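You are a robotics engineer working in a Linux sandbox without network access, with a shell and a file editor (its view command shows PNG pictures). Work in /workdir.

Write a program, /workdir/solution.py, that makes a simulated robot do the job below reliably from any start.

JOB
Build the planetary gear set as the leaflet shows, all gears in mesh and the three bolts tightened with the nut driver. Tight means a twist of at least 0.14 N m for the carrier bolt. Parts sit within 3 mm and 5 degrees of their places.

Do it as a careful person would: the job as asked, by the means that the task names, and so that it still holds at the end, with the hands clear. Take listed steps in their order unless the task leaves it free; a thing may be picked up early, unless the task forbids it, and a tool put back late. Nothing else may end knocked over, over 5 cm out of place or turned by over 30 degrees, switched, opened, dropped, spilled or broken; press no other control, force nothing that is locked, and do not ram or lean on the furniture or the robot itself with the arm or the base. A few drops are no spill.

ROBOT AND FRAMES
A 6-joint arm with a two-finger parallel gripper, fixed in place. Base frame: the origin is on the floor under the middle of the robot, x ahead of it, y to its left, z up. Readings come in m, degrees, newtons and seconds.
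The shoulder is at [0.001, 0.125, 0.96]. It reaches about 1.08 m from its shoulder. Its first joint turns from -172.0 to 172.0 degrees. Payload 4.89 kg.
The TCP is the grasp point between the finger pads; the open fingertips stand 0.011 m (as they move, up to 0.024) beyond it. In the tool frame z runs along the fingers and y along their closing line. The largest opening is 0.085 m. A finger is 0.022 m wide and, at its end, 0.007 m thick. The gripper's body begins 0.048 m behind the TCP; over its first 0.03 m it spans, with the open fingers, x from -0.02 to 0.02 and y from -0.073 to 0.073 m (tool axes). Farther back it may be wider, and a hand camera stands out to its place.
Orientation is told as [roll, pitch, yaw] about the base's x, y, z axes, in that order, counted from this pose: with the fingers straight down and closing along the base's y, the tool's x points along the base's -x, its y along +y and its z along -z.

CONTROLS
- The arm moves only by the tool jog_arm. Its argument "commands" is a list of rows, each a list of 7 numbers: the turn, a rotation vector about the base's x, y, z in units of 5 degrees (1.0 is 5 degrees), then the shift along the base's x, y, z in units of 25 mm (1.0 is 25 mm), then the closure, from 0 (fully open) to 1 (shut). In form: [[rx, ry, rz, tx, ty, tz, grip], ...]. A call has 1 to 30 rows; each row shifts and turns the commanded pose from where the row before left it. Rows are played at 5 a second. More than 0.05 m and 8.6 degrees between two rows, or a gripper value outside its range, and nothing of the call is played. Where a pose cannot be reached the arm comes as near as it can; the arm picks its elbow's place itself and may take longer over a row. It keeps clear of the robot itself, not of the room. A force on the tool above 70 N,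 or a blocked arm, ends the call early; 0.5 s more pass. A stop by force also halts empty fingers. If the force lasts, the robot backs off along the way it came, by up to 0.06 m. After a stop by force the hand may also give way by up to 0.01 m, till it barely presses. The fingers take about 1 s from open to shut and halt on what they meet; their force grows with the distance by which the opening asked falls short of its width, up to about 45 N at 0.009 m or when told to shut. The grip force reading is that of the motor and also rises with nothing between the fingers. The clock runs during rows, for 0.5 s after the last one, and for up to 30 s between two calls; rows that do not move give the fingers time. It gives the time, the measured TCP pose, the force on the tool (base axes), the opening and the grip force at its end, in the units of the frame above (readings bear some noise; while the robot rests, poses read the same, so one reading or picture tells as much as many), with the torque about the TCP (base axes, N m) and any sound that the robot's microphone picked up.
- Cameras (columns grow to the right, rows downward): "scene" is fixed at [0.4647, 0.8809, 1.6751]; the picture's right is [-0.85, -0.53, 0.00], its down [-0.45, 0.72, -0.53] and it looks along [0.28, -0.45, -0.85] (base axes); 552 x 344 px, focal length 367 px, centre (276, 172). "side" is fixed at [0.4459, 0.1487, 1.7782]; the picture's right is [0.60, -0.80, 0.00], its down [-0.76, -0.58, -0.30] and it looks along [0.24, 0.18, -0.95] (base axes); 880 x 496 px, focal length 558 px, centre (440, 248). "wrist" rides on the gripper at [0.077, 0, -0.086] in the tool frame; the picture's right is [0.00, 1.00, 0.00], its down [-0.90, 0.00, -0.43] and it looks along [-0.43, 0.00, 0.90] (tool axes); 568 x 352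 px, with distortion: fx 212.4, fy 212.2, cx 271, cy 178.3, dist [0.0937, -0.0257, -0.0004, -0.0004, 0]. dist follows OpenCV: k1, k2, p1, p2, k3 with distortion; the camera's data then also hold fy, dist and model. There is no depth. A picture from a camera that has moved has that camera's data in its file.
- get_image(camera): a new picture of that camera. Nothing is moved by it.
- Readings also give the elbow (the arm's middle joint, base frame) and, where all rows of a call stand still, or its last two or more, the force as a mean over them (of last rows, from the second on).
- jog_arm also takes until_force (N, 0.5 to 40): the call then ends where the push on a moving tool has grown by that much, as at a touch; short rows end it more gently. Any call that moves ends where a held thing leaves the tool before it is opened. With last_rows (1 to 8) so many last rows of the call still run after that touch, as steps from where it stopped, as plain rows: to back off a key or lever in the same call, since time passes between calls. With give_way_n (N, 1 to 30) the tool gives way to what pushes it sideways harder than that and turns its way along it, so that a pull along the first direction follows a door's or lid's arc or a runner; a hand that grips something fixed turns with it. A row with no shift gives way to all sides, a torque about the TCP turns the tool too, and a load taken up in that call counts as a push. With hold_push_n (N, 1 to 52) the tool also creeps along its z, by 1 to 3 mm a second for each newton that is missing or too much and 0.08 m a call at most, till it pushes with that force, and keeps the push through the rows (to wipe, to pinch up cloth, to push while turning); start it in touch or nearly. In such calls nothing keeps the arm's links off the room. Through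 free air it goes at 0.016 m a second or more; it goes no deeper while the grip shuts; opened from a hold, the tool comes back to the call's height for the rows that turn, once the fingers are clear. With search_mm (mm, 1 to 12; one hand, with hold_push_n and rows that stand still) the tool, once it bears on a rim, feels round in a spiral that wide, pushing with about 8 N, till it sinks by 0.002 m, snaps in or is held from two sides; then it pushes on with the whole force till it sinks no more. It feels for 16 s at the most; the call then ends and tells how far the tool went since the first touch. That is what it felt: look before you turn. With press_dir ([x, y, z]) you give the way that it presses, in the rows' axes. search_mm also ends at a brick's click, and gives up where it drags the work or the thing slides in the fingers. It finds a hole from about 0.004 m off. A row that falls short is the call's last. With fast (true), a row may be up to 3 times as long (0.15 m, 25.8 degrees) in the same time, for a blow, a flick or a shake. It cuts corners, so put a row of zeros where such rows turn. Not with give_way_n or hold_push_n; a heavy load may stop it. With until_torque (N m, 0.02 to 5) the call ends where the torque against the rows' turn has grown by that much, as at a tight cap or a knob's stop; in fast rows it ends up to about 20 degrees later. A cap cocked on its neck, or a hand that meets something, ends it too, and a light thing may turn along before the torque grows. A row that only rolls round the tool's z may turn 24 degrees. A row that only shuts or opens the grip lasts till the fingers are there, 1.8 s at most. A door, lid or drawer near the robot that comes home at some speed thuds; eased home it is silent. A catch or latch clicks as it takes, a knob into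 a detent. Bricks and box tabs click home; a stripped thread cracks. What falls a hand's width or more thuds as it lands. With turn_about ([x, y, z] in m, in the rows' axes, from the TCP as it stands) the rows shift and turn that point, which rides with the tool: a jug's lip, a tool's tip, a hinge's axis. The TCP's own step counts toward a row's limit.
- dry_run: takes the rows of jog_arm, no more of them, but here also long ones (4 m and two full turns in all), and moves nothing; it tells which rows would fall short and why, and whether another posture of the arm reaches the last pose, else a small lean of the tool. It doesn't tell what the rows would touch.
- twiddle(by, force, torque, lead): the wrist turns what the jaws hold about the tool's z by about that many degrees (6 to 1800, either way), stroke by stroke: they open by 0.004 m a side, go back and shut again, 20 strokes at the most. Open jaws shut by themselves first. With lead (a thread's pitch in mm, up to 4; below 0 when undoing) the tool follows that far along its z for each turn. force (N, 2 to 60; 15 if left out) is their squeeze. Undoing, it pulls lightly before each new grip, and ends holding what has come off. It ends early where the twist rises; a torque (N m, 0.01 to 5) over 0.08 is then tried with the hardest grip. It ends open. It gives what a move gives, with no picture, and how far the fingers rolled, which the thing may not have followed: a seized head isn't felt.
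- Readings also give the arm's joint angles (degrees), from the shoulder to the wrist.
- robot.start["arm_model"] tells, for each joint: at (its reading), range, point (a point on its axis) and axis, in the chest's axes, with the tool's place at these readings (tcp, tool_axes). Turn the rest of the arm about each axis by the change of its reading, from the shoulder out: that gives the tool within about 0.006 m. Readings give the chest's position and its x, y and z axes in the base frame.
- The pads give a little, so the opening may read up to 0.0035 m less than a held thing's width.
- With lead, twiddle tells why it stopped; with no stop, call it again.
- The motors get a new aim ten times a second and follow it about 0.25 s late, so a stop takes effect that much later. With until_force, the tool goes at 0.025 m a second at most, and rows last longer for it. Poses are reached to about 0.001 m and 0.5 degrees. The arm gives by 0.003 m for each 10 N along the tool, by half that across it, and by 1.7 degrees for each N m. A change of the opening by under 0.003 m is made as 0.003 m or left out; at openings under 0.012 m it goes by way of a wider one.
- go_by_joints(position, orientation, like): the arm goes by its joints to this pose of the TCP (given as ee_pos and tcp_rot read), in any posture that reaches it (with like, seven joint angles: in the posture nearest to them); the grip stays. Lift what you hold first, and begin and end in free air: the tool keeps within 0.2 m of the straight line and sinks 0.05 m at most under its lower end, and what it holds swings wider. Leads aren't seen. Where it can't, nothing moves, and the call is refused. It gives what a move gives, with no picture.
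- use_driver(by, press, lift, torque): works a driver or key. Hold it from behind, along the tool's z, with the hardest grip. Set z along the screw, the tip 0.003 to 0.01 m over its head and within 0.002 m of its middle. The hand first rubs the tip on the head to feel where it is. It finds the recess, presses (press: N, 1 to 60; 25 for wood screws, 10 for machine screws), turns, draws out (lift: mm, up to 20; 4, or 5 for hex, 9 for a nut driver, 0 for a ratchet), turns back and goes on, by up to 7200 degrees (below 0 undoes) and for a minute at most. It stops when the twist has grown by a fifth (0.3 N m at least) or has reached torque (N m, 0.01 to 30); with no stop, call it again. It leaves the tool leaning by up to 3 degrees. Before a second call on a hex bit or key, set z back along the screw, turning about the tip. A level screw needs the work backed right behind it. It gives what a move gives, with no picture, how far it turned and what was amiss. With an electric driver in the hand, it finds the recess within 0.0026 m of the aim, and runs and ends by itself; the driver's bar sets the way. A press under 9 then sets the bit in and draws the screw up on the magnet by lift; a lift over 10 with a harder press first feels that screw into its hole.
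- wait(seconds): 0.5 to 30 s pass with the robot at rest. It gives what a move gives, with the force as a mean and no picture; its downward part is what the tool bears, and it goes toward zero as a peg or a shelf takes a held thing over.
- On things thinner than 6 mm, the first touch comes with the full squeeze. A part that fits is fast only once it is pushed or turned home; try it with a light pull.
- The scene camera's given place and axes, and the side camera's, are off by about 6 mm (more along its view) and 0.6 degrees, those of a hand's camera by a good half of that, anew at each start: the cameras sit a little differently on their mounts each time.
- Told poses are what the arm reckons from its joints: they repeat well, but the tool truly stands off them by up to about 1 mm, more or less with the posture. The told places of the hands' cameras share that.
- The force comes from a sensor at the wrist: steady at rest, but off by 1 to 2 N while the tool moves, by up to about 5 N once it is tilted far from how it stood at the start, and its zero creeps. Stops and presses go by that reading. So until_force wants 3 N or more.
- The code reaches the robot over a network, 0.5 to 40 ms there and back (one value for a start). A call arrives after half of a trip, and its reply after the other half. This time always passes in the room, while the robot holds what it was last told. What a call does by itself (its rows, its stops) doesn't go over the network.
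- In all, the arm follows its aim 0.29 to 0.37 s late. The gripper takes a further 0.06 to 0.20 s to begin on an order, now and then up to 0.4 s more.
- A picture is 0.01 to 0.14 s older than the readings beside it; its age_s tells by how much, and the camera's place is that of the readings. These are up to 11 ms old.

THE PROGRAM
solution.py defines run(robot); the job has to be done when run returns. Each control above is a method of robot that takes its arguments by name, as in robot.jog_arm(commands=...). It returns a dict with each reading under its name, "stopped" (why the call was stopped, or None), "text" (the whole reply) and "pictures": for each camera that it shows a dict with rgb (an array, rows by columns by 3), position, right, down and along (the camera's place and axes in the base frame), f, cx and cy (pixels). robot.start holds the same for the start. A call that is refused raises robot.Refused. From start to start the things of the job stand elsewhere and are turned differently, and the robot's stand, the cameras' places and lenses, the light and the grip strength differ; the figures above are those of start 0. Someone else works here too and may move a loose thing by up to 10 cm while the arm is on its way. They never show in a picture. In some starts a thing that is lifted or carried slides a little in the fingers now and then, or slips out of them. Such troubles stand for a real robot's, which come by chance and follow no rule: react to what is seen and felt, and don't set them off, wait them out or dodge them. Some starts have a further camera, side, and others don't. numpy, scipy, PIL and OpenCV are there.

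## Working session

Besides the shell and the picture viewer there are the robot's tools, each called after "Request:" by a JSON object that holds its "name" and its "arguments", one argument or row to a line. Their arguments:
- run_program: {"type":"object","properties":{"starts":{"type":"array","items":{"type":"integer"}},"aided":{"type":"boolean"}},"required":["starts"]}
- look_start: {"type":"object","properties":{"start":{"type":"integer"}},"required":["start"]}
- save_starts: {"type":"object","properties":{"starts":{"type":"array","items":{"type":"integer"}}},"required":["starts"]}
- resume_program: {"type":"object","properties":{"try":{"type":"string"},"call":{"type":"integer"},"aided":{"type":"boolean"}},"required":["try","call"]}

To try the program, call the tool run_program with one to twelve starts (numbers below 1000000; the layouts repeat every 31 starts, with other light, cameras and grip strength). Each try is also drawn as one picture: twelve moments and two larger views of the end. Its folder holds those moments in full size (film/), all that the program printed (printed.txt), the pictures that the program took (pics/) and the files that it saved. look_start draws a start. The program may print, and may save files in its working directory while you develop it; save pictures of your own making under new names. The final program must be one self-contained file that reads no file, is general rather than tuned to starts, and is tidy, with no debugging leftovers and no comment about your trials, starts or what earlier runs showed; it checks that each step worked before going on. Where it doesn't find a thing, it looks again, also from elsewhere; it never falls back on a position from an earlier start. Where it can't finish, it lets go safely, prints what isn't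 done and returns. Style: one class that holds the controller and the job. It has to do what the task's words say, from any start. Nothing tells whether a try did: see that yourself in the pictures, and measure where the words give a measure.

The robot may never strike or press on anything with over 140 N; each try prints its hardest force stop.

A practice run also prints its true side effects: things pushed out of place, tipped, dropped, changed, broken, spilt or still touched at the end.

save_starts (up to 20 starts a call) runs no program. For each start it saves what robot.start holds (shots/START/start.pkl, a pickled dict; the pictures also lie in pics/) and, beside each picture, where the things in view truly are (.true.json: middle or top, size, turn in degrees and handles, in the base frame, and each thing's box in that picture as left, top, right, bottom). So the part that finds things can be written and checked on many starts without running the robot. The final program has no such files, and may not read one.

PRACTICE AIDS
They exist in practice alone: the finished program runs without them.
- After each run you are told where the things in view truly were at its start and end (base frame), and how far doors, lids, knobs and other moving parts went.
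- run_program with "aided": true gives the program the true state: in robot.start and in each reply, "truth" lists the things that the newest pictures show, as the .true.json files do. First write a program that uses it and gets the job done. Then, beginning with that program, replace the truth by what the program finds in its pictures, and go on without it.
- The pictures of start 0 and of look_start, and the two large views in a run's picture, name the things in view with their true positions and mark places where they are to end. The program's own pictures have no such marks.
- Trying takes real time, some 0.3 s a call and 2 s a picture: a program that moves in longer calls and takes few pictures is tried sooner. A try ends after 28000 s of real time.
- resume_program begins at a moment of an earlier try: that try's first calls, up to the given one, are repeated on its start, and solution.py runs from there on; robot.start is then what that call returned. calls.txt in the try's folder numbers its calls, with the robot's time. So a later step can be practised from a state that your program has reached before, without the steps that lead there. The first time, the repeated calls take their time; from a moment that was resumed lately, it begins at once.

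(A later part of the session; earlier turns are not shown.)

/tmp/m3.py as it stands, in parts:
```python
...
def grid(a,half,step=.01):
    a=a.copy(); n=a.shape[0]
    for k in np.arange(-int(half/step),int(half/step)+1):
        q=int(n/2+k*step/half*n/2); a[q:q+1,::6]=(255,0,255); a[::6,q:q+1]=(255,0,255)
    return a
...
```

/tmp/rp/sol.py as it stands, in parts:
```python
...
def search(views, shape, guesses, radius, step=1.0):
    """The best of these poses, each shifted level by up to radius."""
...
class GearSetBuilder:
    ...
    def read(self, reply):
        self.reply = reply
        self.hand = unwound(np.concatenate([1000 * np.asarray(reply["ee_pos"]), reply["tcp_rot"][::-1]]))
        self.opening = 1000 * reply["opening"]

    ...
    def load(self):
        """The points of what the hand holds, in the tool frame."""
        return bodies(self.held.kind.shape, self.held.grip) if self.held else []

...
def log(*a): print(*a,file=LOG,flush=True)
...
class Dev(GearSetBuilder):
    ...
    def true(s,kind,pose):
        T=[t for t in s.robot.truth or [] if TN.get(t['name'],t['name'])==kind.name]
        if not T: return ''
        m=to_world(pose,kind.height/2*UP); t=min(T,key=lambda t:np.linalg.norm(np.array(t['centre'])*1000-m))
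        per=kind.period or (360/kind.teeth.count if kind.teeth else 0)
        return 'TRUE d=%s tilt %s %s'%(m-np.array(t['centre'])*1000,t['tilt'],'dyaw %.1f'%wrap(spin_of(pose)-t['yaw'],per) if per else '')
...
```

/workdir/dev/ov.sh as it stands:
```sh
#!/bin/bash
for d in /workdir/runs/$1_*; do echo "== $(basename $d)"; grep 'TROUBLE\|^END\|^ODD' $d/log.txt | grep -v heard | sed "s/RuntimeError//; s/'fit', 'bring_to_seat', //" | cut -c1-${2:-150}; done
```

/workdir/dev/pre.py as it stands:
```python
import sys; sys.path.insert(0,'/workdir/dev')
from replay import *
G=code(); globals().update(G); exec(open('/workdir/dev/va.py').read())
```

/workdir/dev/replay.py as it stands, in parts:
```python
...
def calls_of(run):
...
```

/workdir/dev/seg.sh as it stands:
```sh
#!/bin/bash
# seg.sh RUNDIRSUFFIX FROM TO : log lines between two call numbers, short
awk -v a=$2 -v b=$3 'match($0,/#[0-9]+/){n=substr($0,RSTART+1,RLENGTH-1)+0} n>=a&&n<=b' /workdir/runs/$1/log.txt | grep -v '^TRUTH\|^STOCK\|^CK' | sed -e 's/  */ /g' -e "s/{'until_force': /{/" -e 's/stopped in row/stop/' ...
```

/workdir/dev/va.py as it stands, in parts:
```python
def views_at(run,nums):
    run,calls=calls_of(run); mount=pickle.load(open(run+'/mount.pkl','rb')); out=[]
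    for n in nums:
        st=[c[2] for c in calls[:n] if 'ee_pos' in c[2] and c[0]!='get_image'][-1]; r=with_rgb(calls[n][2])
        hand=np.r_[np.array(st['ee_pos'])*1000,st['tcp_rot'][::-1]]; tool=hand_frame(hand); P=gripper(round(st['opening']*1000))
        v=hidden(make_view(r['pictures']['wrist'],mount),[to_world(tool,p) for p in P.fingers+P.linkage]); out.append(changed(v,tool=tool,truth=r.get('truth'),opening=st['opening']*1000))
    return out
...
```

```bash
cd /workdir; dev/seg.sh 031_start154 437 456 190; echo ...; dev/seg.sh 031_start154 543 546 190; echo ...;  dev/seg.sh 031_start154 584 596 190; ls runs/031_start154/pics | wc -l; cat dev/replay.py dev/va.py
```

```text
GRIP #437 bolt [ 9.45 0.45 37.77] change [0. 0. 0.] [0. 0. 0.] score 0.68 TRUE d=[ 0.4 -0.54 -1.5 ] tilt 3 
MEASURE #437 wooden block 0.76 [639.46 579. 753.58] moved [-0.62 -0.02 0. ] lean 0.0 spin -89.6 
 #438 2 [597.6 546.1 804.6] [ 50.1 -43.6 -0.6] F [-2.0, -0.7, -1.1] M [0.14, -0.29, -0.15] op 11.2 40.0 
 #439 2 [597.7 546.1 804.7] [ 50.1 -43.6 -0.6] F [-1.9, -0.7, -1.0] M [0.14, -0.28, -0.14] op 11.2 39.8 
 #440 11 {4} [598.7 546. 799.7] [ 50.1 -43.8 -0.6] F [-2.0, -0.5, -1.0] M [0.12, -0.28, -0.17] op 11.2 39.6 stop 8: FORCE 
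 #441 2 [598.7 546. 805.2] [ 50.1 -43.8 -0.6] F [-2.0, -0.7, -1.4] M [0.17, -0.3, -0.16] op 11.2 39.8 
 #442 2 [598.8 544.7 805.1] [ 50.1 -43.8 -0.6] F [-2.0, -0.6, -1.4] M [0.16, -0.3, -0.17] op 11.2 39.7 
 #443 11 {4} [598.5 544.9 799.8] [ 50.1 -43.9 -0.4] F [-2.0, 0.2, -0.7] M [0.18, -0.33, -0.16] op 11.2 39.9 stop 8: FORCE 
 #444 2 [599.2 544.1 805.2] [ 50.1 -43.8 -0.4] F [-2.1, -0.8, -1.4] M [0.19, -0.31, -0.16] op 11.2 39.9 
 #445 2 [596. 546.2 805.1] [ 50.1 -43.8 -0.4] F [-1.9, -0.6, -1.6] M [0.19, -0.32, -0.14] op 11.2 39.6 
 #446 11 {4} [596.9 545.9 800.2] [ 50.1 -44.1 -0.6] F [-1.6, -0.7, -0.7] M [0.12, -0.27, -0.15] op 11.2 40.1 stop 8: FORCE 
 #447 2 [595.4 546.2 805.2] [ 50.1 -43.6 -0.5] F [-2.0, -0.5, -1.1] M [0.14, -0.3, -0.16] op 11.2 39.9 
 #448 2 [600.2 546.1 805.1] [ 50.1 -43.6 -0.5] F [-2.2, -0.6, -1.1] M [0.13, -0.31, -0.19] op 11.2 39.9 
 #449 11 {4} [600. 545.9 800.5] [ 50.1 -43.6 -0.5] F [-1.9, -0.9, -0.7] M [0.14, -0.27, -0.13] op 11.2 39.3 stop 8: FORCE 
 #450 2 [599.9 546.1 804.5] [ 50.1 -43.6 -0.5] F [-2.2, -0.8, -1.4] M [0.19, -0.34, -0.17] op 11.2 39.9 
 #451 2 [598.7 547.6 804.5] [ 50.1 -43.6 -0.5] F [-1.7, -0.8, -1.0] M [0.16, -0.27, -0.13] op 11.2 39.9 
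 #452 2 [597.4 547.6 804.5] [ 50.1 -43.6 -0.5] F [-1.5, -0.5, -1.1] M [0.13, -0.24, -0.13] op 11.2 39.6 
 #453 11 {4} [597.6 547.2 800. ] [ 50.1 -43.6 -0.5] F [-1.8, -0.7, -0.9] M [0.14, -0.27, -0.14] op 11.2 39.9 stop 8: FORCE 
 #454 2 [597.7 547.2 805. ] [ 50.1 -43.6 -0.5] F [-1.8, -0.4, -1.6] M [0.17, -0.31, -0.17] op 11.2 40.4 
 #455 2 [596.7 544.8 805. ] [ 50.1 -43.6 -0.5] F [-2.0, -0.6, -1.1] M [0.14, -0.29, -0.16] op 11.2 40.1 
 #456 11 {4} [596.7 545.1 800.1] [ 50.1 -43.9 -0.5] F [-1.9, -0.2, -0.6] M [0.13, -0.35, -0.18] op 11.2 40.3 stop 8: FORCE 
...
 #543 2 [599. 548.1 808.7] [ 49.5 -28.2 1.3] F [-1.4, -0.6, -0.1] M [0.08, -0.2, -0.08] op 11.2 40.0 
 #544 2 [599.9 547.1 808.9] [ 49.5 -28.2 1.3] F [-1.3, -0.3, -0.3] M [0.05, -0.18, -0.08] op 11.2 39.9 
 #545 11 {4} [600. 547.5 797.1] [ 49.5 -28.2 1.3] F [-1.0, -0.5, -0.1] M [0.06, -0.15, -0.06] op 11.2 40.3 
INSERT #545 bolt lowerings 1 left -1.1
 #546 1 [599.9 547.5 797.1] [ 49.5 -28.2 1.3] F [-0.8, -0.7, -0.1] M [0.09, -0.12, -0.03] op 19.9 0.1 
...
 #584 2 [598.6 546.8 807.4] [ 49.6 -29.5 -0.3] F [-1.3, -0.4, -0.4] M [0.06, -0.17, -0.06] op 10.1 39.3 
 #585 11 {4} [599.1 547.5 803.3] [ 49.6 -29.8 -0.3] F [-1.5, -0.6, 0.3] M [0.08, -0.21, -0.07] op 10.1 39.8 stop 8: FORCE 
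 #586 2 [598.6 546.9 807.7] [ 49.6 -29.3 -0.3] F [-1.2, 0.1, -0.8] M [0.02, -0.19, -0.1] op 10.1 40.0 
 #587 2 [598.6 545.1 807.7] [ 49.6 -29.3 -0.3] F [-1.2, -0.2, -0.7] M [0.05, -0.19, -0.09] op 10.1 39.6 
 #588 2 [598.6 545.2 807.8] [ 49.6 -29.3 -0.3] F [-1.2, -0.2, -0.7] M [0.04, -0.18, -0.09] op 10.1 40.0 
 #589 11 {4} [598.6 545.3 805.6] [ 49.6 -29.3 -0.3] F [-1.1, -0.2, 0.0] M [0.02, -0.17, -0.08] op 10.1 39.8 stop 6: FORCE 
 #590 2 [598.3 545.1 807.6] [ 49.6 -29.3 -0.3] F [-1.4, -0.1, -0.6] M [0.04, -0.21, -0.11] op 10.1 39.6 
 #591 2 [597.2 546.8 807.5] [ 49.6 -29.3 -0.3] F [-1.3, -0.6, -0.6] M [0.1, -0.19, -0.07] op 10.1 40.7 
 #592 11 {4} [597.5 547.2 804.4] [ 49.6 -29.6 -0.3] F [-1.4, -0.4, 0.1] M [0.05, -0.2, -0.08] op 10.1 40.0 stop 6: FORCE 
 #593 2 [597.5 547. 807.8] [ 49.6 -29.6 -0.3] F [-1.6, -0.5, -0.7] M [0.08, -0.23, -0.1] op 10.1 39.5 
 #594 2 [600.4 546.9 808. ] [ 49.6 -29.6 -0.3] F [-1.7, -0.5, -0.2] M [0.07, -0.21, -0.1] op 10.1 39.8 
 #595 11 {4} [600. 547.7 803.3] [ 49.6 -29.6 -0.3] F [-1.5, -0.3, -0.5] M [0.06, -0.23, -0.09] op 10.1 39.3 stop 8: FORCE 
 #596 2 [600.7 546.8 807.8] [ 49.6 -29.6 -0.3] F [-1.2, -0.3, -0.9] M [0.09, -0.2, -0.09] op 10.1 39.8 
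418
"""replay(run, upto=None, own=False) -> (G, d): plays recorded replies into the current code."""
import sys,os,glob,pickle,traceback,numpy as np
from PIL import Image
class End(BaseException): pass
import functools
@functools.lru_cache(None)
def calls_of(run):
    run=sorted(glob.glob('/workdir/runs/'+run+'*'),key=len)[0]
    calls=pickle.load(open(run+'/calls.pkl','rb'))
    files=sorted(glob.glob(run+'/pics/*_wrist.png'),key=lambda f:int(os.path.basename(f).split('_')[0]))
    i=0
    for name,k,r in calls:
        if r['pictures']:
            if 'wrist' in r['pictures']: stem=files[i][:-len('wrist.png')]; i+=1
            for c,p in r['pictures'].items(): p['file']=stem+c+'.png'
    return run,calls
def with_rgb(r):
    for p in r['pictures'].values(): p['rgb']=np.array(Image.open(p['file']).convert('RGB'))
    return r
class Fake:
    class Refused(Exception): pass
    def __init__(s,calls,upto): s.calls=calls; s.i=0; s.start=with_rgb(calls[0][2]); s.upto=upto or len(calls)-1
    def __getattr__(s,name):
        def g(**k):
            s.i+=1
            if s.i>s.upto: print('END at',s.i,name); raise End()
            n,k0,r=s.calls[s.i]
            if n!=name: print('DIVERGED at',s.i,name,n); raise End()
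            return with_rgb(r)
        return g
def code(run=None):
    src=open(run+'/solution.py').read() if run else '\n'.join(open(f).read() for f in sorted(glob.glob('/workdir/src/*.py')))+open('/workdir/dev/wrap.py').read()
    os.makedirs('/tmp/rp',exist_ok=True); os.chdir('/tmp/rp'); open('sol.py','w').write(src)
    G={'__name__':'sol'}; exec(compile(src,'/tmp/rp/sol.py','exec'),G); return G
def replay(run,upto=None,own=False,main=None):
    run,calls=calls_of(run); G=code(run if own else None)
    d=G['Dev'](Fake(calls,upto)); G['frames']=[]
    try: (main or G['main'])(d)
    except BaseException as e:
        if not isinstance(e,End): traceback.print_exc(limit=-3)
        tb=e.__traceback__; G['frames']={}
        while tb: G['frames'][tb.tb_frame.f_code.co_name]=tb.tb_frame.f_locals; tb=tb.tb_next
    return G,d
def views_at(run,nums):
    run,calls=calls_of(run); mount=pickle.load(open(run+'/mount.pkl','rb')); out=[]
    for n in nums:
        st=[c[2] for c in calls[:n] if 'ee_pos' in c[2] and c[0]!='get_image'][-1]; r=with_rgb(calls[n][2])
        hand=np.r_[np.array(st['ee_pos'])*1000,st['tcp_rot'][::-1]]; tool=hand_frame(hand); P=gripper(round(st['opening']*1000))
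        v=hidden(make_view(r['pictures']['wrist'],mount),[to_world(tool,p) for p in P.fingers+P.linkage]); out.append(changed(v,tool=tool,truth=r.get('truth'),opening=st['opening']*1000))
    return out
def sv(run,end):
    r,calls=calls_of(run); nums=[]; i=end
    while i>0 and (calls[i][0]!='get_image' or [c[2] for c in calls[:i] if c[0]!='get_image'][-1]['ee_pos'][2]>0.95):
        if calls[i][0]=='get_image' and calls[i][1]['camera']=='wrist': nums.append(i)
        i-=1
    return views_at(run,nums[::-1])
def dev_at(run,ck):
    r,calls=calls_of(run)
    class F: Refused=Exception
    F.start=[c[2] for c in calls[:ck+1] if 'ee_pos' in c[2] and c[0]!='get_image'][-1]
    d=Dev(F); d.restore(r+'/ck%d.pkl'%ck); return d
def grid(ims,n,path='/tmp/o.png'):
    ims=list(ims)
    while len(ims)%n: ims.append(ims[0]*0)
    cv2.imwrite(path,np.vstack([np.hstack(ims[i:i+n]) for i in range(0,len(ims),n)]))
```

```bash
cd /workdir; cat > /tmp/t.py <<'E'
exec(open('/workdir/dev/pre.py').read())
r,calls=calls_of('031_start154')
ims=[]
for n in (437,542,583,682):
    v=views_at('031_start154',[n])[0]
    print(n,[(t['name'],np.round(np.array(t['centre'])*1000,1).tolist(),t['yaw'],t['tilt']) for t in v.truth if 'bolt' in t['name'] or 'block' in t['name'] or 'tray' in t['name']], v.tool.origin)
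    ims.append(cv2.resize(v.image[150:352,170:372,::-1].astype(np.uint8),None,fx=2.4,fy=2.4,interpolation=cv2.INTER_CUBIC))
grid(ims,4)
E
python3 /tmp/t.py; dev/seg.sh 031_start154 438 488 190 | grep '{' | awk '{print $1,$4,$5,$6,$8,$9}' | tr '\n' ';'; echo;  dev/seg.sh 031_start154 584 630 190 | grep '{' | awk '{print $1,$4,$5,$6,$8,$9}' | tr '\n' ';'; echo;  dev/seg.sh 031_start154 683 700 190 | grep '{' | awk '{print $1,$4,$5,$6,$8,$9}' | tr '\n' ';'
```

```text
437 [('carrier bolt', [611.0, 561.0, 804.0], -163.0, 3)] [599.1 545.7 823.9]
542 [('carrier bolt', [610.0, 560.0, 803.0], -165.0, 2)] [600.8 547.9 827.7]
583 [('carrier bolt', [672.0, 318.0, 778.0], 152.0, 0)] [599.6 547.8 827.3]
682 [('carrier bolt', [672.0, 318.0, 778.0], 152.0, 0)] [596.3 542.7 825.7]
#440 [598.7 546. 799.7] 50.1 -43.8;#443 [598.5 544.9 799.8] 50.1 -43.9;#446 [596.9 545.9 800.2] 50.1 -44.1;#449 [600. 545.9 800.5] 50.1 -43.6;#453 [597.6 547.2 800. [ 50.1;#456 [596.7 545.1 800.1] 50.1 -43.9;#459 [599.5 547.2 801.3] 50.1 -43.6;#462 [597.3 543.4 800.8] 50.1 -43.9;#465 [595.7 544.2 801.1] 50. -44.1;#468 [600.7 547.7 802.2] 49.9 -43.5;#471 [599.5 549.1 802.2] 49.9 -43.5;#474 [595.2 543.1 802. [ 49.9;#479 [601.3 548.3 802.1] 49.9 -43.8;#482 [593.9 542. 801.9] 50. -44.;#487 [602.3 550.6 802.1] 49.9 -43.5;
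#585 [599.1 547.5 803.3] 49.6 -29.8;#589 [598.6 545.3 805.6] 49.6 -29.3;#592 [597.5 547.2 804.4] 49.6 -29.6;#595 [600. 547.7 803.3] 49.6 -29.6;#599 [598.4 548.7 804.2] 49.6 -29.6;#602 [597.9 545.6 804.3] 49.6 -29.6;#605 [599.9 548.9 804.5] 49.6 -29.6;#608 [597.4 543.6 805.3] 49.6 -29.6;#611 [596. 545. 805.5] 49.6 -29.6;#614 [600.9 548.5 804.8] 49.6 -29.6;#617 [599.6 550.3 805.6] 49.6 -29.6;#620 [596.1 543.8 805.5] 49.6 -29.6;#623 [601. 550.1 805.7] 49.6 -29.6;#626 [594.4 542.6 805.7] 49.6 -29.6;#629 [602.5 551.6 805.7] 49.6 -29.6;
#684 [595.9 544.2 802.4] 41.1 -37.8;#687 [595.8 543. 802.5] 41.1 -37.8;#691 [594.1 544.2 802.7] 41.1 -37.8;#694 [597. 544. 803.4] 41.1 -37.8;#697 [595.5 545.3 802.9] 41.1 -37.8;#700 [594.9 543. 794.9] 41.1 -37.8;
```

View /tmp/o.png

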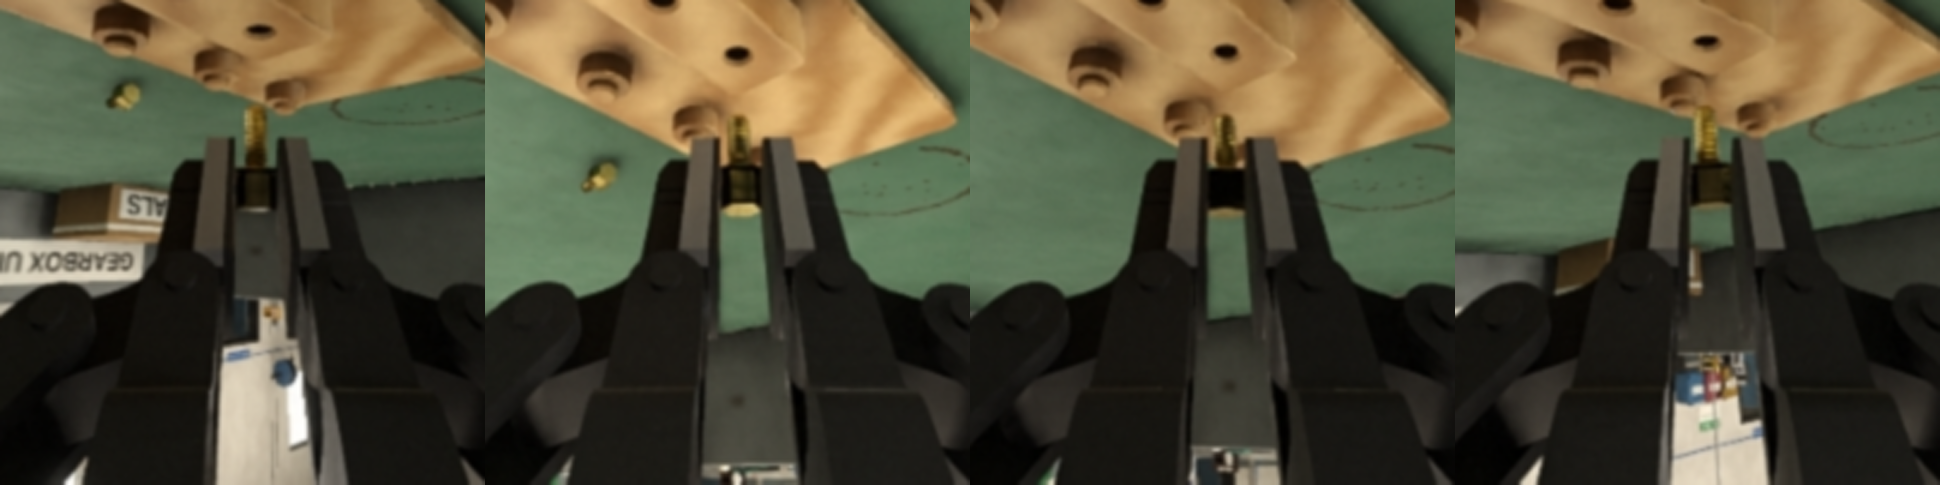

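```bash
cd /workdir; cat > /tmp/t.py <<'E'
import glob,re,numpy as np
for d in sorted(glob.glob('/workdir/runs/02[7-9]_*')+glob.glob('/workdir/runs/03*')):
    L=open(d+'/log.txt').read().split('\n'); out=[]
    for i,l in enumerate(L):
        if l.startswith('MEASURE') and 'wooden' in l:
            zs=[];z0=None;prev=None
            for m in L[i+1:]:
                if m.startswith('INSERT'): break
                if not m.startswith('   #'): continue
                z=float(re.search(r't=\d+ \[(.*?)\]',m).group(1).split()[2])
                if 'until_force' in m:
                    if z0 is None: z0=prev
                    zs.append(('*' if "8}" in m else '')+'%.1f'%(z0-z-3))
                prev=z
            out.append(' '.join(zs[:9]))
    print(d[-12:],' | '.join(out))
E
python3 /tmp/t.py
```

```text
/027_start10 
/027_start12 
s/027_start2 
s/027_start3 
s/027_start7 
s/027_start8 
s/027_start9 
/028_start10 
/028_start12 
s/028_start2 
s/028_start7 
s/028_start8 
s/028_start9 
/029_start13 9.0 | 0.0 -0.5 -0.5 -0.2 -0.1 -0.5 1.4 -0.4 -0.6 | 8.6
/029_start17 2.0 1.7 1.5 1.8 1.0 1.8 0.0 1.8 1.7 | 9.1 | 8.8
/029_start20 1.5 7.3 | 0.5 -0.6 -0.4 1.5 1.9 -0.4 8.6 | 8.8
/029_start22 8.6 | 7.9 | 1.7 8.4
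/029_start23 7.2 | -0.9 -1.0 -1.1 0.7 1.1 -1.1 1.0 -1.3 -1.1 | 9.5
/029_start24 9.0 | 8.5 | 2.1 1.7 1.5 0.6 -0.2 8.1
/029_start25 3.5 3.2 8.7 | 9.4 | 9.2
s/029_start6 0.7 8.0 | 11.3 | 9.3
/030_start14 
030_start142 9.2 | 9.7 | 1.6 0.4 0.7 1.9 9.3
030_start150 10.3 | 8.9
030_start151 2.4 1.3 0.4 2.4 9.7 | 8.9 | 8.2
/030_start19 1.7 9.1 | 6.5 | 10.4
/030_start21 
/030_start28 9.6 | 9.0 | 8.4
s/030_start4 1.3 8.9 | 9.2 | 1.8 9.7
031_start124 
031_start125 -1.1 0.1 -1.1 -1.1 -1.2 0.3 -1.3 6.9 | 9.2 | 0.0 1.6 0.1 0.3 -0.8 9.2
031_start129 8.7 | 8.3 | 2.9 3.3 1.9 9.6
/031_start14 9.4 | 8.3 | 0.3 -0.8 -0.9 0.7 0.9 -0.8 8.3
031_start150 9.4 | 9.2 | 8.5
031_start153 8.7 | 8.7 | 1.9 0.5 1.5 2.3 10.0
031_start154 1.7 1.3 1.9 0.7 9.3 | 2.0 1.9 1.5 1.2 1.7 1.6 0.4 0.9 0.6 | 8.8 | 1.1 -1.2 0.0 1.1 0.2 0.1 -0.1 -0.9 -1.1 | 1.5 1.4 1.2 0.5 1.0 9.0
/031_start21 8.0 | 9.1 | 2.3 1.5 0.9 8.6
```

```bash
cd /workdir; sed -n '/^def search/,/^def suited/p' src/c_vision.py | head -90; cat > /tmp/t.py <<'E'
exec(open('/workdir/dev/pre.py').read())
r,calls=calls_of('031_start14')
ns=[i for i in range(389,399) if calls[i][0]=='get_image']+[i for i in range(537,546) if calls[i][0]=='get_image']
print(ns)
ims=[]
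for n in ns[1:]:
    v=views_at('031_start14',[n])[0]
    print(n,[(t['name'],np.round(np.array(t['centre'])*1000,1).tolist(),t['yaw'],t['tilt']) for t in v.truth if 'plate' in t['name']], v.tool.origin, v.opening)
    ims.append(v.image[:,:,::-1].astype(np.uint8))
grid(ims,2)
E
python3 /tmp/t.py; dev/seg.sh 031_start14 389 402 150
```

```text
def search(views, shape, guesses, radius, step=1.0):
    """The best of these poses, each shifted level by up to radius."""
    ticks = np.arange(-int(radius / step), int(radius / step) + 1) * step
    shifts = corners(ticks, ticks, (0,))
    shifts = shifts[np.linalg.norm(shifts, axis=1) <= radius]
    scores = np.zeros((len(guesses), len(shifts)))
    for (row, pose), view in itertools.product(enumerate(guesses), views):
        edges = outline(shape, pose, view)
        pixels = project(view, to_world(pose, edges.points) + shifts[:, None])
        scores[row] += agreement(view, pixels, edges.across, edges.weights)
    row, column = np.unravel_index(scores.argmax(), scores.shape)
    return frame(guesses[row].origin + shifts[column], guesses[row].axes)


def nearest_edges(view, edges, reach):
    """For each model point, the place of the picture's edge across it, and a weight."""
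    ticks = np.arange(-reach - 1, reach + 1.01, 0.25)
    lines = edges.pixels[:, None] + ticks[:, None] * edges.across[:, None]
    profile = sample(view.image, lines)
    steps, ticks = profile[:, 6:] - profile[:, :-6], ticks[3:-3]
    strength = np.linalg.norm(steps, axis=2) * (~edges.dark[:, None] | (steps.sum(axis=2) > 0))
    peaks = (strength[:, 1:-1] >= strength[:, :-2]) & (strength[:, 1:-1] > strength[:, 2:])
    merit = peaks * strength[:, 1:-1] * np.exp(-0.5 * (ticks[1:-1] / (0.6 * reach)) ** 2)
    rows, best = np.arange(len(merit)), merit.argmax(axis=1) + 1
    before, peak, after = (strength[rows, best + k] for k in (-1, 0, 1))
    offsets = ticks[best] + 0.125 * (before - after) / np.minimum(before - 2 * peak + after, -1e-6)
    usable = (merit.max(axis=1) > 0) & (sample(view.clear, lines).min(axis=1) > 0.99)
    weights = usable * edges.weights * np.clip(peak / (6 * view.grain) - 0.3, 0, 1)
    return edges.pixels + (usable * offsets)[:, None] * edges.across, weights


def score_of(views, shape, pose):
    """How well a shape fits some views, each of which counts by the share of the outline that it shows."""
    pairs = [(view, outline(shape, pose, view)) for view in views]
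    return float(np.average([agreement(view, edges.pixels, edges.across, edges.weights) for view, edges in pairs],
                            weights=[0.01 + (sample(view.clear, edges.pixels) @ edges.weights) / (edges.weights.sum() + 1e-9)
                                     for view, edges in pairs]))


def refine(views, shape, pose, slack, pivot=None):
    """Fits a shape to the edges in some views.

    slack says how far the pose may be off: along x, y, z and about x, y, z.
    """
    def posed(change):
        return nudged(pose, change * slack, pivot)

    def misses(change):
        moved = posed(change)
        return np.concatenate([((project(view, to_world(moved, edges.points)) - places) * edges.across).sum(axis=1)
                               for view, edges, (places, _) in zip(views, outlines, matches)])

    change = np.zeros(6)
    for reach in (2.5, 2.0, 1.5, 1.5):
        outlines = [outline(shape, posed(change), view) for view in views]
        matches = [nearest_edges(view, edges, reach) for view, edges in zip(views, outlines)]
        trust = np.concatenate([weights for _, weights in matches])
        errors = misses(change)
        slopes = np.stack([(misses(change + 0.01 * row) - errors) / 0.01 for row in np.eye(6)], axis=1)
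        step = np.zeros(6)
        for _ in range(4):
            weighted = slopes.T * trust / (1 + ((errors + slopes @ step) / (0.25 * reach)) ** 2)
            step = -np.linalg.solve(weighted @ slopes + np.eye(6), weighted @ errors + change)
        change += step
    return posed(change)


def fit_mount(views, poses, marks):
    """The camera's true mount and a part's pose, from the poses at which it appears in several views."""
    pixels = [project(view, to_world(pose, marks)) for view, pose in zip(views, poses)]
    level = frame(poses[0].origin, turned(spin_of(poses[0])))
    slack = np.array([8, 8, 8, 0.05, 0.05, 5, 4, 4, 5, 0.4, 0.4, 0.4])

    def misses(change):
        points = to_world(nudged(level, (change * slack)[:6]), marks)
        errors = [project(mounted(view, (change * slack)[6:]), points) - seen for view, seen in zip(views, pixels)]
        return np.concatenate([np.ravel(errors) / 0.5, change])

    change = optimize.least_squares(misses, np.zeros(12), loss="soft_l1").x * slack
    return change[6:], nudged(level, change[:6])


def tooth_phase(views, pose, teeth):
    """The angle of a gear's teeth about its axis, in its own frame, and how clearly they show."""
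    angles = np.arange(720) * 0.5
    span = len(angles) // teeth.count
    total, seen = 0j, 1.0
    for view, radius in itertools.product(views, teeth.radii):
        pixels = project(view, to_world(pose, circle(radius, teeth.z, len(angles))))
        clear = ndimage.minimum_filter1d(sample(view.clear, pixels) > 0.99, span, mode="wrap")
[389, 396, 398, 543, 545]
396 [('carrier plate', [682.0, 444.0, 841.0], -122.0, 0)] [682.2 444.2 860.6] 35.7
398 [('carrier plate', [674.0, 385.0, 823.0], -125.0, 0)] [674.1 384.5 849.9] 35.7
543 [('carrier plate', [729.0, 407.0, 840.0], -122.0, 0)] [729.6 407.2 858.9] 36.0
545 [('carrier plate', [673.0, 385.0, 830.0], -122.0, 0)] [673.4 384.5 849. ] 36.0
MEASURE #389 carrier plate 0.86 [779.61 219.5 749.54] moved [-0.39 -0.52 -0.13] lean 0.0 spin 47.2 TRUE d=[-0.39 0.5 -0.46] tilt 0 dyaw 0.2
PICK #389 carrier plate fit cost 0.1 [779.61 219.5 769.4 11.24 0. 0. ] 46
 #390 1 [780.3 219.7 814.7] [11.2 0. -0.1] F [0.3, -0.4, -0.1] M [0.05, 0.04, -0.02] op 46.5 0.0 
 #391 2 [779.5 219.2 814.8] [11.2 0. -0.1] F [0.2, -0.3, 0.2] M [0.05, 0.02, -0.01] op 46.5 0.1 
 #392 16 {5.0} [779.9 219.2 770. ] [11.2 0. -0.1] F [0.7, 0.1, 0.3] M [-0.02, 0.07, 0.01] op 46.5 0.0 
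 #393 1 [779.8 219.2 770. ] [11.2 0. -0.1] F [0.5, 0.0, 0.1] M [-0.15, 0.08, 0.01] op 35.7 30.9 
 #394 3 [779.7 219.1 784.8] [11.2 0. -0.1] F [-0.4, 0.7, -4.2] M [-0.11, -0.07, -0.02] op 35.7 30.6 
 #395 14 [682.2 444.2 860.6] [82.1 0. 0.2] F [-0.4, -0.3, -4.0] M [0.07, -0.09, -0.01] op 35.7 30.9 
 #397 7 [674.1 384.5 849.9] [82.1 0. 0.2] F [0.0, 0.1, -3.7] M [-0.03, 0.0, 0.01] op 35.7 31.1 
GRIP #398 carrier plate [ 0.15 0.56 30.46] change [0.02 0.54 0. ] [ 0. 0. -0.23] score 0.23 TRUE d=[-0.53 -0.56 6.44] tilt 0 dyaw 3.4
MEASURE #398 carrier 0.63 [673.46 384.21 757.04] moved [-0.26 0. 0. ] lean 0.0 spin -1.1 TRUE d=[-0.54 0.21 0.04] tilt 0 dyaw 0.9
 #399 2 [673.9 384.5 840.9] [82.6 0. 0.2] F [0.3, 0.3, -3.3] M [-0.04, 0.02, -0.02] op 35.7 31.2 
 #400 14 {8} [674.4 384.2 810.2] [82.8 0.1 0.1] F [1.1, 0.1, -2.6] M [-0.04, -0.04, 0.06] op 35.7 31.1 stop 13: FORCE 
 #401 4 {15} [674.6 384.2 805.9] [82.9 0. 0.2] F [0.7, -0.2, -0.7] M [-0.06, 0.12, 0.18] op 35.7 30.2 stop 4: FORCE 
 #402 3 [674. 384.5 841.4] [82.6 0. 0.2] F [0.2, -0.3, -4.3] M [0.07, 0.0, -0.02] op 35.7 30.1 
```

View /tmp/o.png

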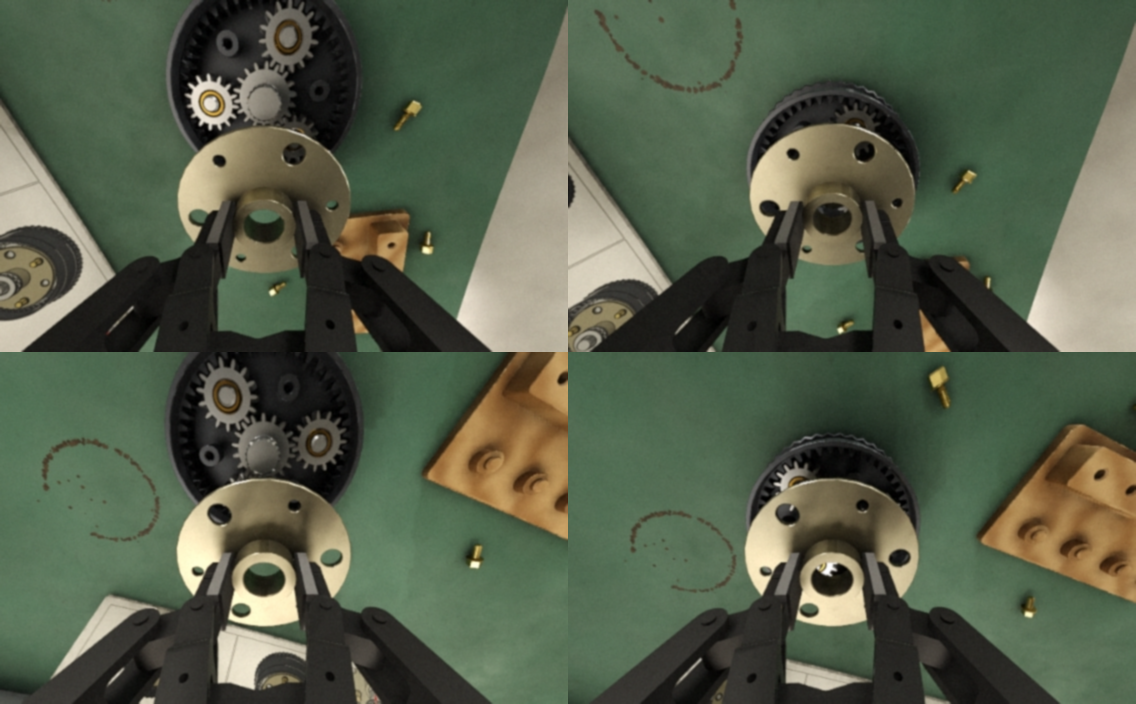

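```bash
cd /workdir; ls shots/0 shots/0/pics; cat > /tmp/t.py <<'E'
import json,glob,numpy as np
rng=np.random.default_rng(0)
tot=[]
for s in range(31):
    T={}
    for f in glob.glob('/workdir/shots/%d/pics/*.true.json'%s):
        j=json.load(open(f)); j=j if isinstance(j,list) else j.get('things',j)
        for t in j: T[(t['name'],tuple(t.get('centre') or t.get('top') or [0]))]=t
    rs=sorted([(round(float(np.hypot(k[1][0]*1000-60,k[1][1]*1000))),k[0][:6],round(float(np.hypot(k[1][0]*1000-1,k[1][1]*1000-125)))) for k in T if len(k[1])==3 and any(w in k[0] for w in('gear','bearing','washer','plate','bolt'))])[::-1]
    ps=[]
    for r,n,_ in rs:
        a=rng.uniform(0,6.283,4000); d=rng.uniform(50,100,4000); R=np.hypot(r+d*np.cos(a),d*np.sin(a)); ps.append([(R>x).mean() for x in (1040,1068,1088)])
    tot.append(np.mean(ps,0))
    if rs[0][0]>960: print(s,rs[:4],np.round(tot[-1],3))
print(np.mean(tot,0))
E
python3 /tmp/t.py; grep -m1 '^TRUTH' runs/031_start124/log.txt
```

```text
shots/0:
pics
start.pkl

shots/0/pics:
000_scene.json
000_scene.png
000_scene.true.json
000_side.json
000_side.png
000_side.true.json
000_wrist.json
000_wrist.png
000_wrist.true.json
0 [(1064, 'carrie', 1037), (1037, 'carrie', 985), (1013, 'needle', 974), (928, 'bronze', 895)] [0.099 0.071 0.048]
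1 [(1019, 'needle', 1001), (938, 'carrie', 913), (922, 'needle', 921), (891, 'bronze', 850)] [0.027 0.017 0.007]
4 [(1032, 'carrie', 987), (992, 'needle', 929), (904, 'carrie', 897), (902, 'bronze', 850)] [0.049 0.027 0.014]
5 [(1011, 'carrie', 967), (904, 'sun ge', 896), (885, 'needle', 847), (880, 'bronze', 829)] [0.025 0.014 0.005]
7 [(964, 'carrie', 937), (878, 'sun ge', 872), (870, 'bronze', 824), (829, 'bronze', 788)] [0.005 0.    0.   ]
8 [(969, 'carrie', 933), (823, 'sun ge', 801), (803, 'bronze', 766), (762, 'bronze', 729)] [0.007 0.    0.   ]
9 [(1034, 'carrie', 1009), (937, 'sun ge', 929), (898, 'bronze', 858), (865, 'bronze', 831)] [0.031 0.023 0.014]
10 [(986, 'carrie', 965), (958, 'needle', 952), (882, 'bronze', 837), (850, 'bronze', 811)] [0.018 0.003 0.   ]
11 [(962, 'carrie', 937), (929, 'needle', 875), (888, 'bronze', 846), (883, 'sun ge', 879)] [0.004 0.    0.   ]
12 [(998, 'needle', 948), (993, 'carrie', 962), (886, 'needle', 864), (846, 'bronze', 808)] [0.039 0.013 0.002]
14 [(987, 'carrie', 943), (925, 'sun ge', 855), (897, 'bronze', 845), (870, 'needle', 850)] [0.015 0.004 0.   ]
17 [(1025, 'carrie', 990), (932, 'bronze', 879), (916, 'carrie', 921), (915, 'needle', 888)] [0.029 0.02  0.01 ]
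19 [(979, 'carrie', 960), (936, 'needle', 903), (888, 'sun ge', 902), (886, 'bronze', 848)] [0.011 0.002 0.   ]
20 [(1027, 'needle', 1007), (975, 'needle', 976), (973, 'carrie', 945), (868, 'carrie', 863)] [0.049 0.022 0.011]
21 [(965, 'carrie', 922), (917, 'needle', 859), (852, 'bronze', 801), (814, 'bronze', 769)] [0.005 0.    0.   ]
22 [(1007, 'carrie', 965), (919, 'bronze', 868), (884, 'bronze', 839), (861, 'needle', 842)] [0.024 0.012 0.004]
24 [(973, 'carrie', 938), (900, 'bronze', 848), (897, 'sun ge', 876), (868, 'needle', 860)] [0.008 0.001 0.   ]
25 [(985, 'needle', 959), (954, 'carrie', 931), (905, 'carrie', 898), (880, 'needle', 889)] [0.016 0.003 0.   ]
28 [(1006, 'needle', 964), (914, 'needle', 850), (869, 'carrie', 850), (858, 'bronze', 811)] [0.024 0.011 0.003]
29 [(962, 'carrie', 932), (898, 'sun ge', 889), (868, 'needle', 900), (821, 'bronze', 792)] [0.005 0.    0.   ]
30 [(1001, 'needle', 977), (999, 'carrie', 949), (936, 'sun ge', 935), (891, 'bronze', 850)] [0.043 0.017 0.004]
[0.01759839 0.00835108 0.00397581]
TRUTH [('t carrier', [803, 344, 757], 0), ('st washer', [788, 305, 751], 0), ('st washer', [777, 375, 751], 0), ('st washer', [844, 350, 751], 0), ('st washer', [803, 343, 751], 0), ('e bearing', [777, 375, 761], 0), ('anet gear', [546, 60, 749], 0), ('e bearing', [832, 764, 749], 0), ('anet gear', [682, 162, 749], 0), ('e bearing', [844, 350, 761], 0), ('anet gear', [558, -8, 749], 0), ('sun gear', [612, 404, 768], 0), ('ring gear', [791, 108, 756], 0), ('ier plate', [873, 687, 750], 0), ('t bearing', [646, 236, 745], 0), ('rier bolt', [712, 806, 747], 90)]
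```

```bash
cd /workdir; for d in runs/02[3-9]_* runs/03*; do grep -h -m1 "^TROUBLE.*\(missed\|not where\|met some\)" $d/log.txt 2>/dev/null | sed "s/RuntimeError//; s/ in \[.*//; s|^|$(basename $d) |"; done | sort -t_ -k2,2 | awk '{split($1,a,"_"); if(!(a[2] in s)){s[a[2]]=1; print}}'
```

```text
023_start1 TROUBLE #27 ('the carrier is not where it was seen')
028_start10 TROUBLE #198 ('the fingers met something beside the carrier plate')
025_start11 TROUBLE #208 ('the fingers missed the planet gear')
028_start12 TROUBLE #172 ('the nut driver is not where it was seen')
031_start124 TROUBLE #165 ('the fingers missed the needle bearing')
025_start13 TROUBLE #285 ('the carrier plate is not where it was seen')
023_start14 TROUBLE #137 ('the fingers missed the needle bearing')
030_start150 TROUBLE #480 ('the fingers missed the bolt')
031_start153 TROUBLE #134 ('the fingers missed the needle bearing')
026_start16 TROUBLE #540 ('the fingers missed the bolt')
029_start17 TROUBLE #399 ('the fingers missed the bolt')
023_start19 TROUBLE #227 ('the planet gear is not where it was seen')
028_start2 TROUBLE #512 ('the fingers missed the bronze washer')
023_start21 TROUBLE #164 ('the fingers missed the needle bearing')
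029_start22 TROUBLE #142 ('the needle bearing is not where it was seen')
029_start23 TROUBLE #152 ('the fingers missed the needle bearing')
023_start28 TROUBLE #357 ('the carrier is not where it was seen')
025_start3 TROUBLE #183 ('the fingers met something beside the planet gear')
023_start4 TROUBLE #17 ('the carrier is not where it was seen')
029_start6 TROUBLE #132 ('the fingers missed the needle bearing')
023_start7 TROUBLE #266 ('the carrier is not where it was seen')
025_start8 TROUBLE #369 ('the fingers missed the bolt')
```

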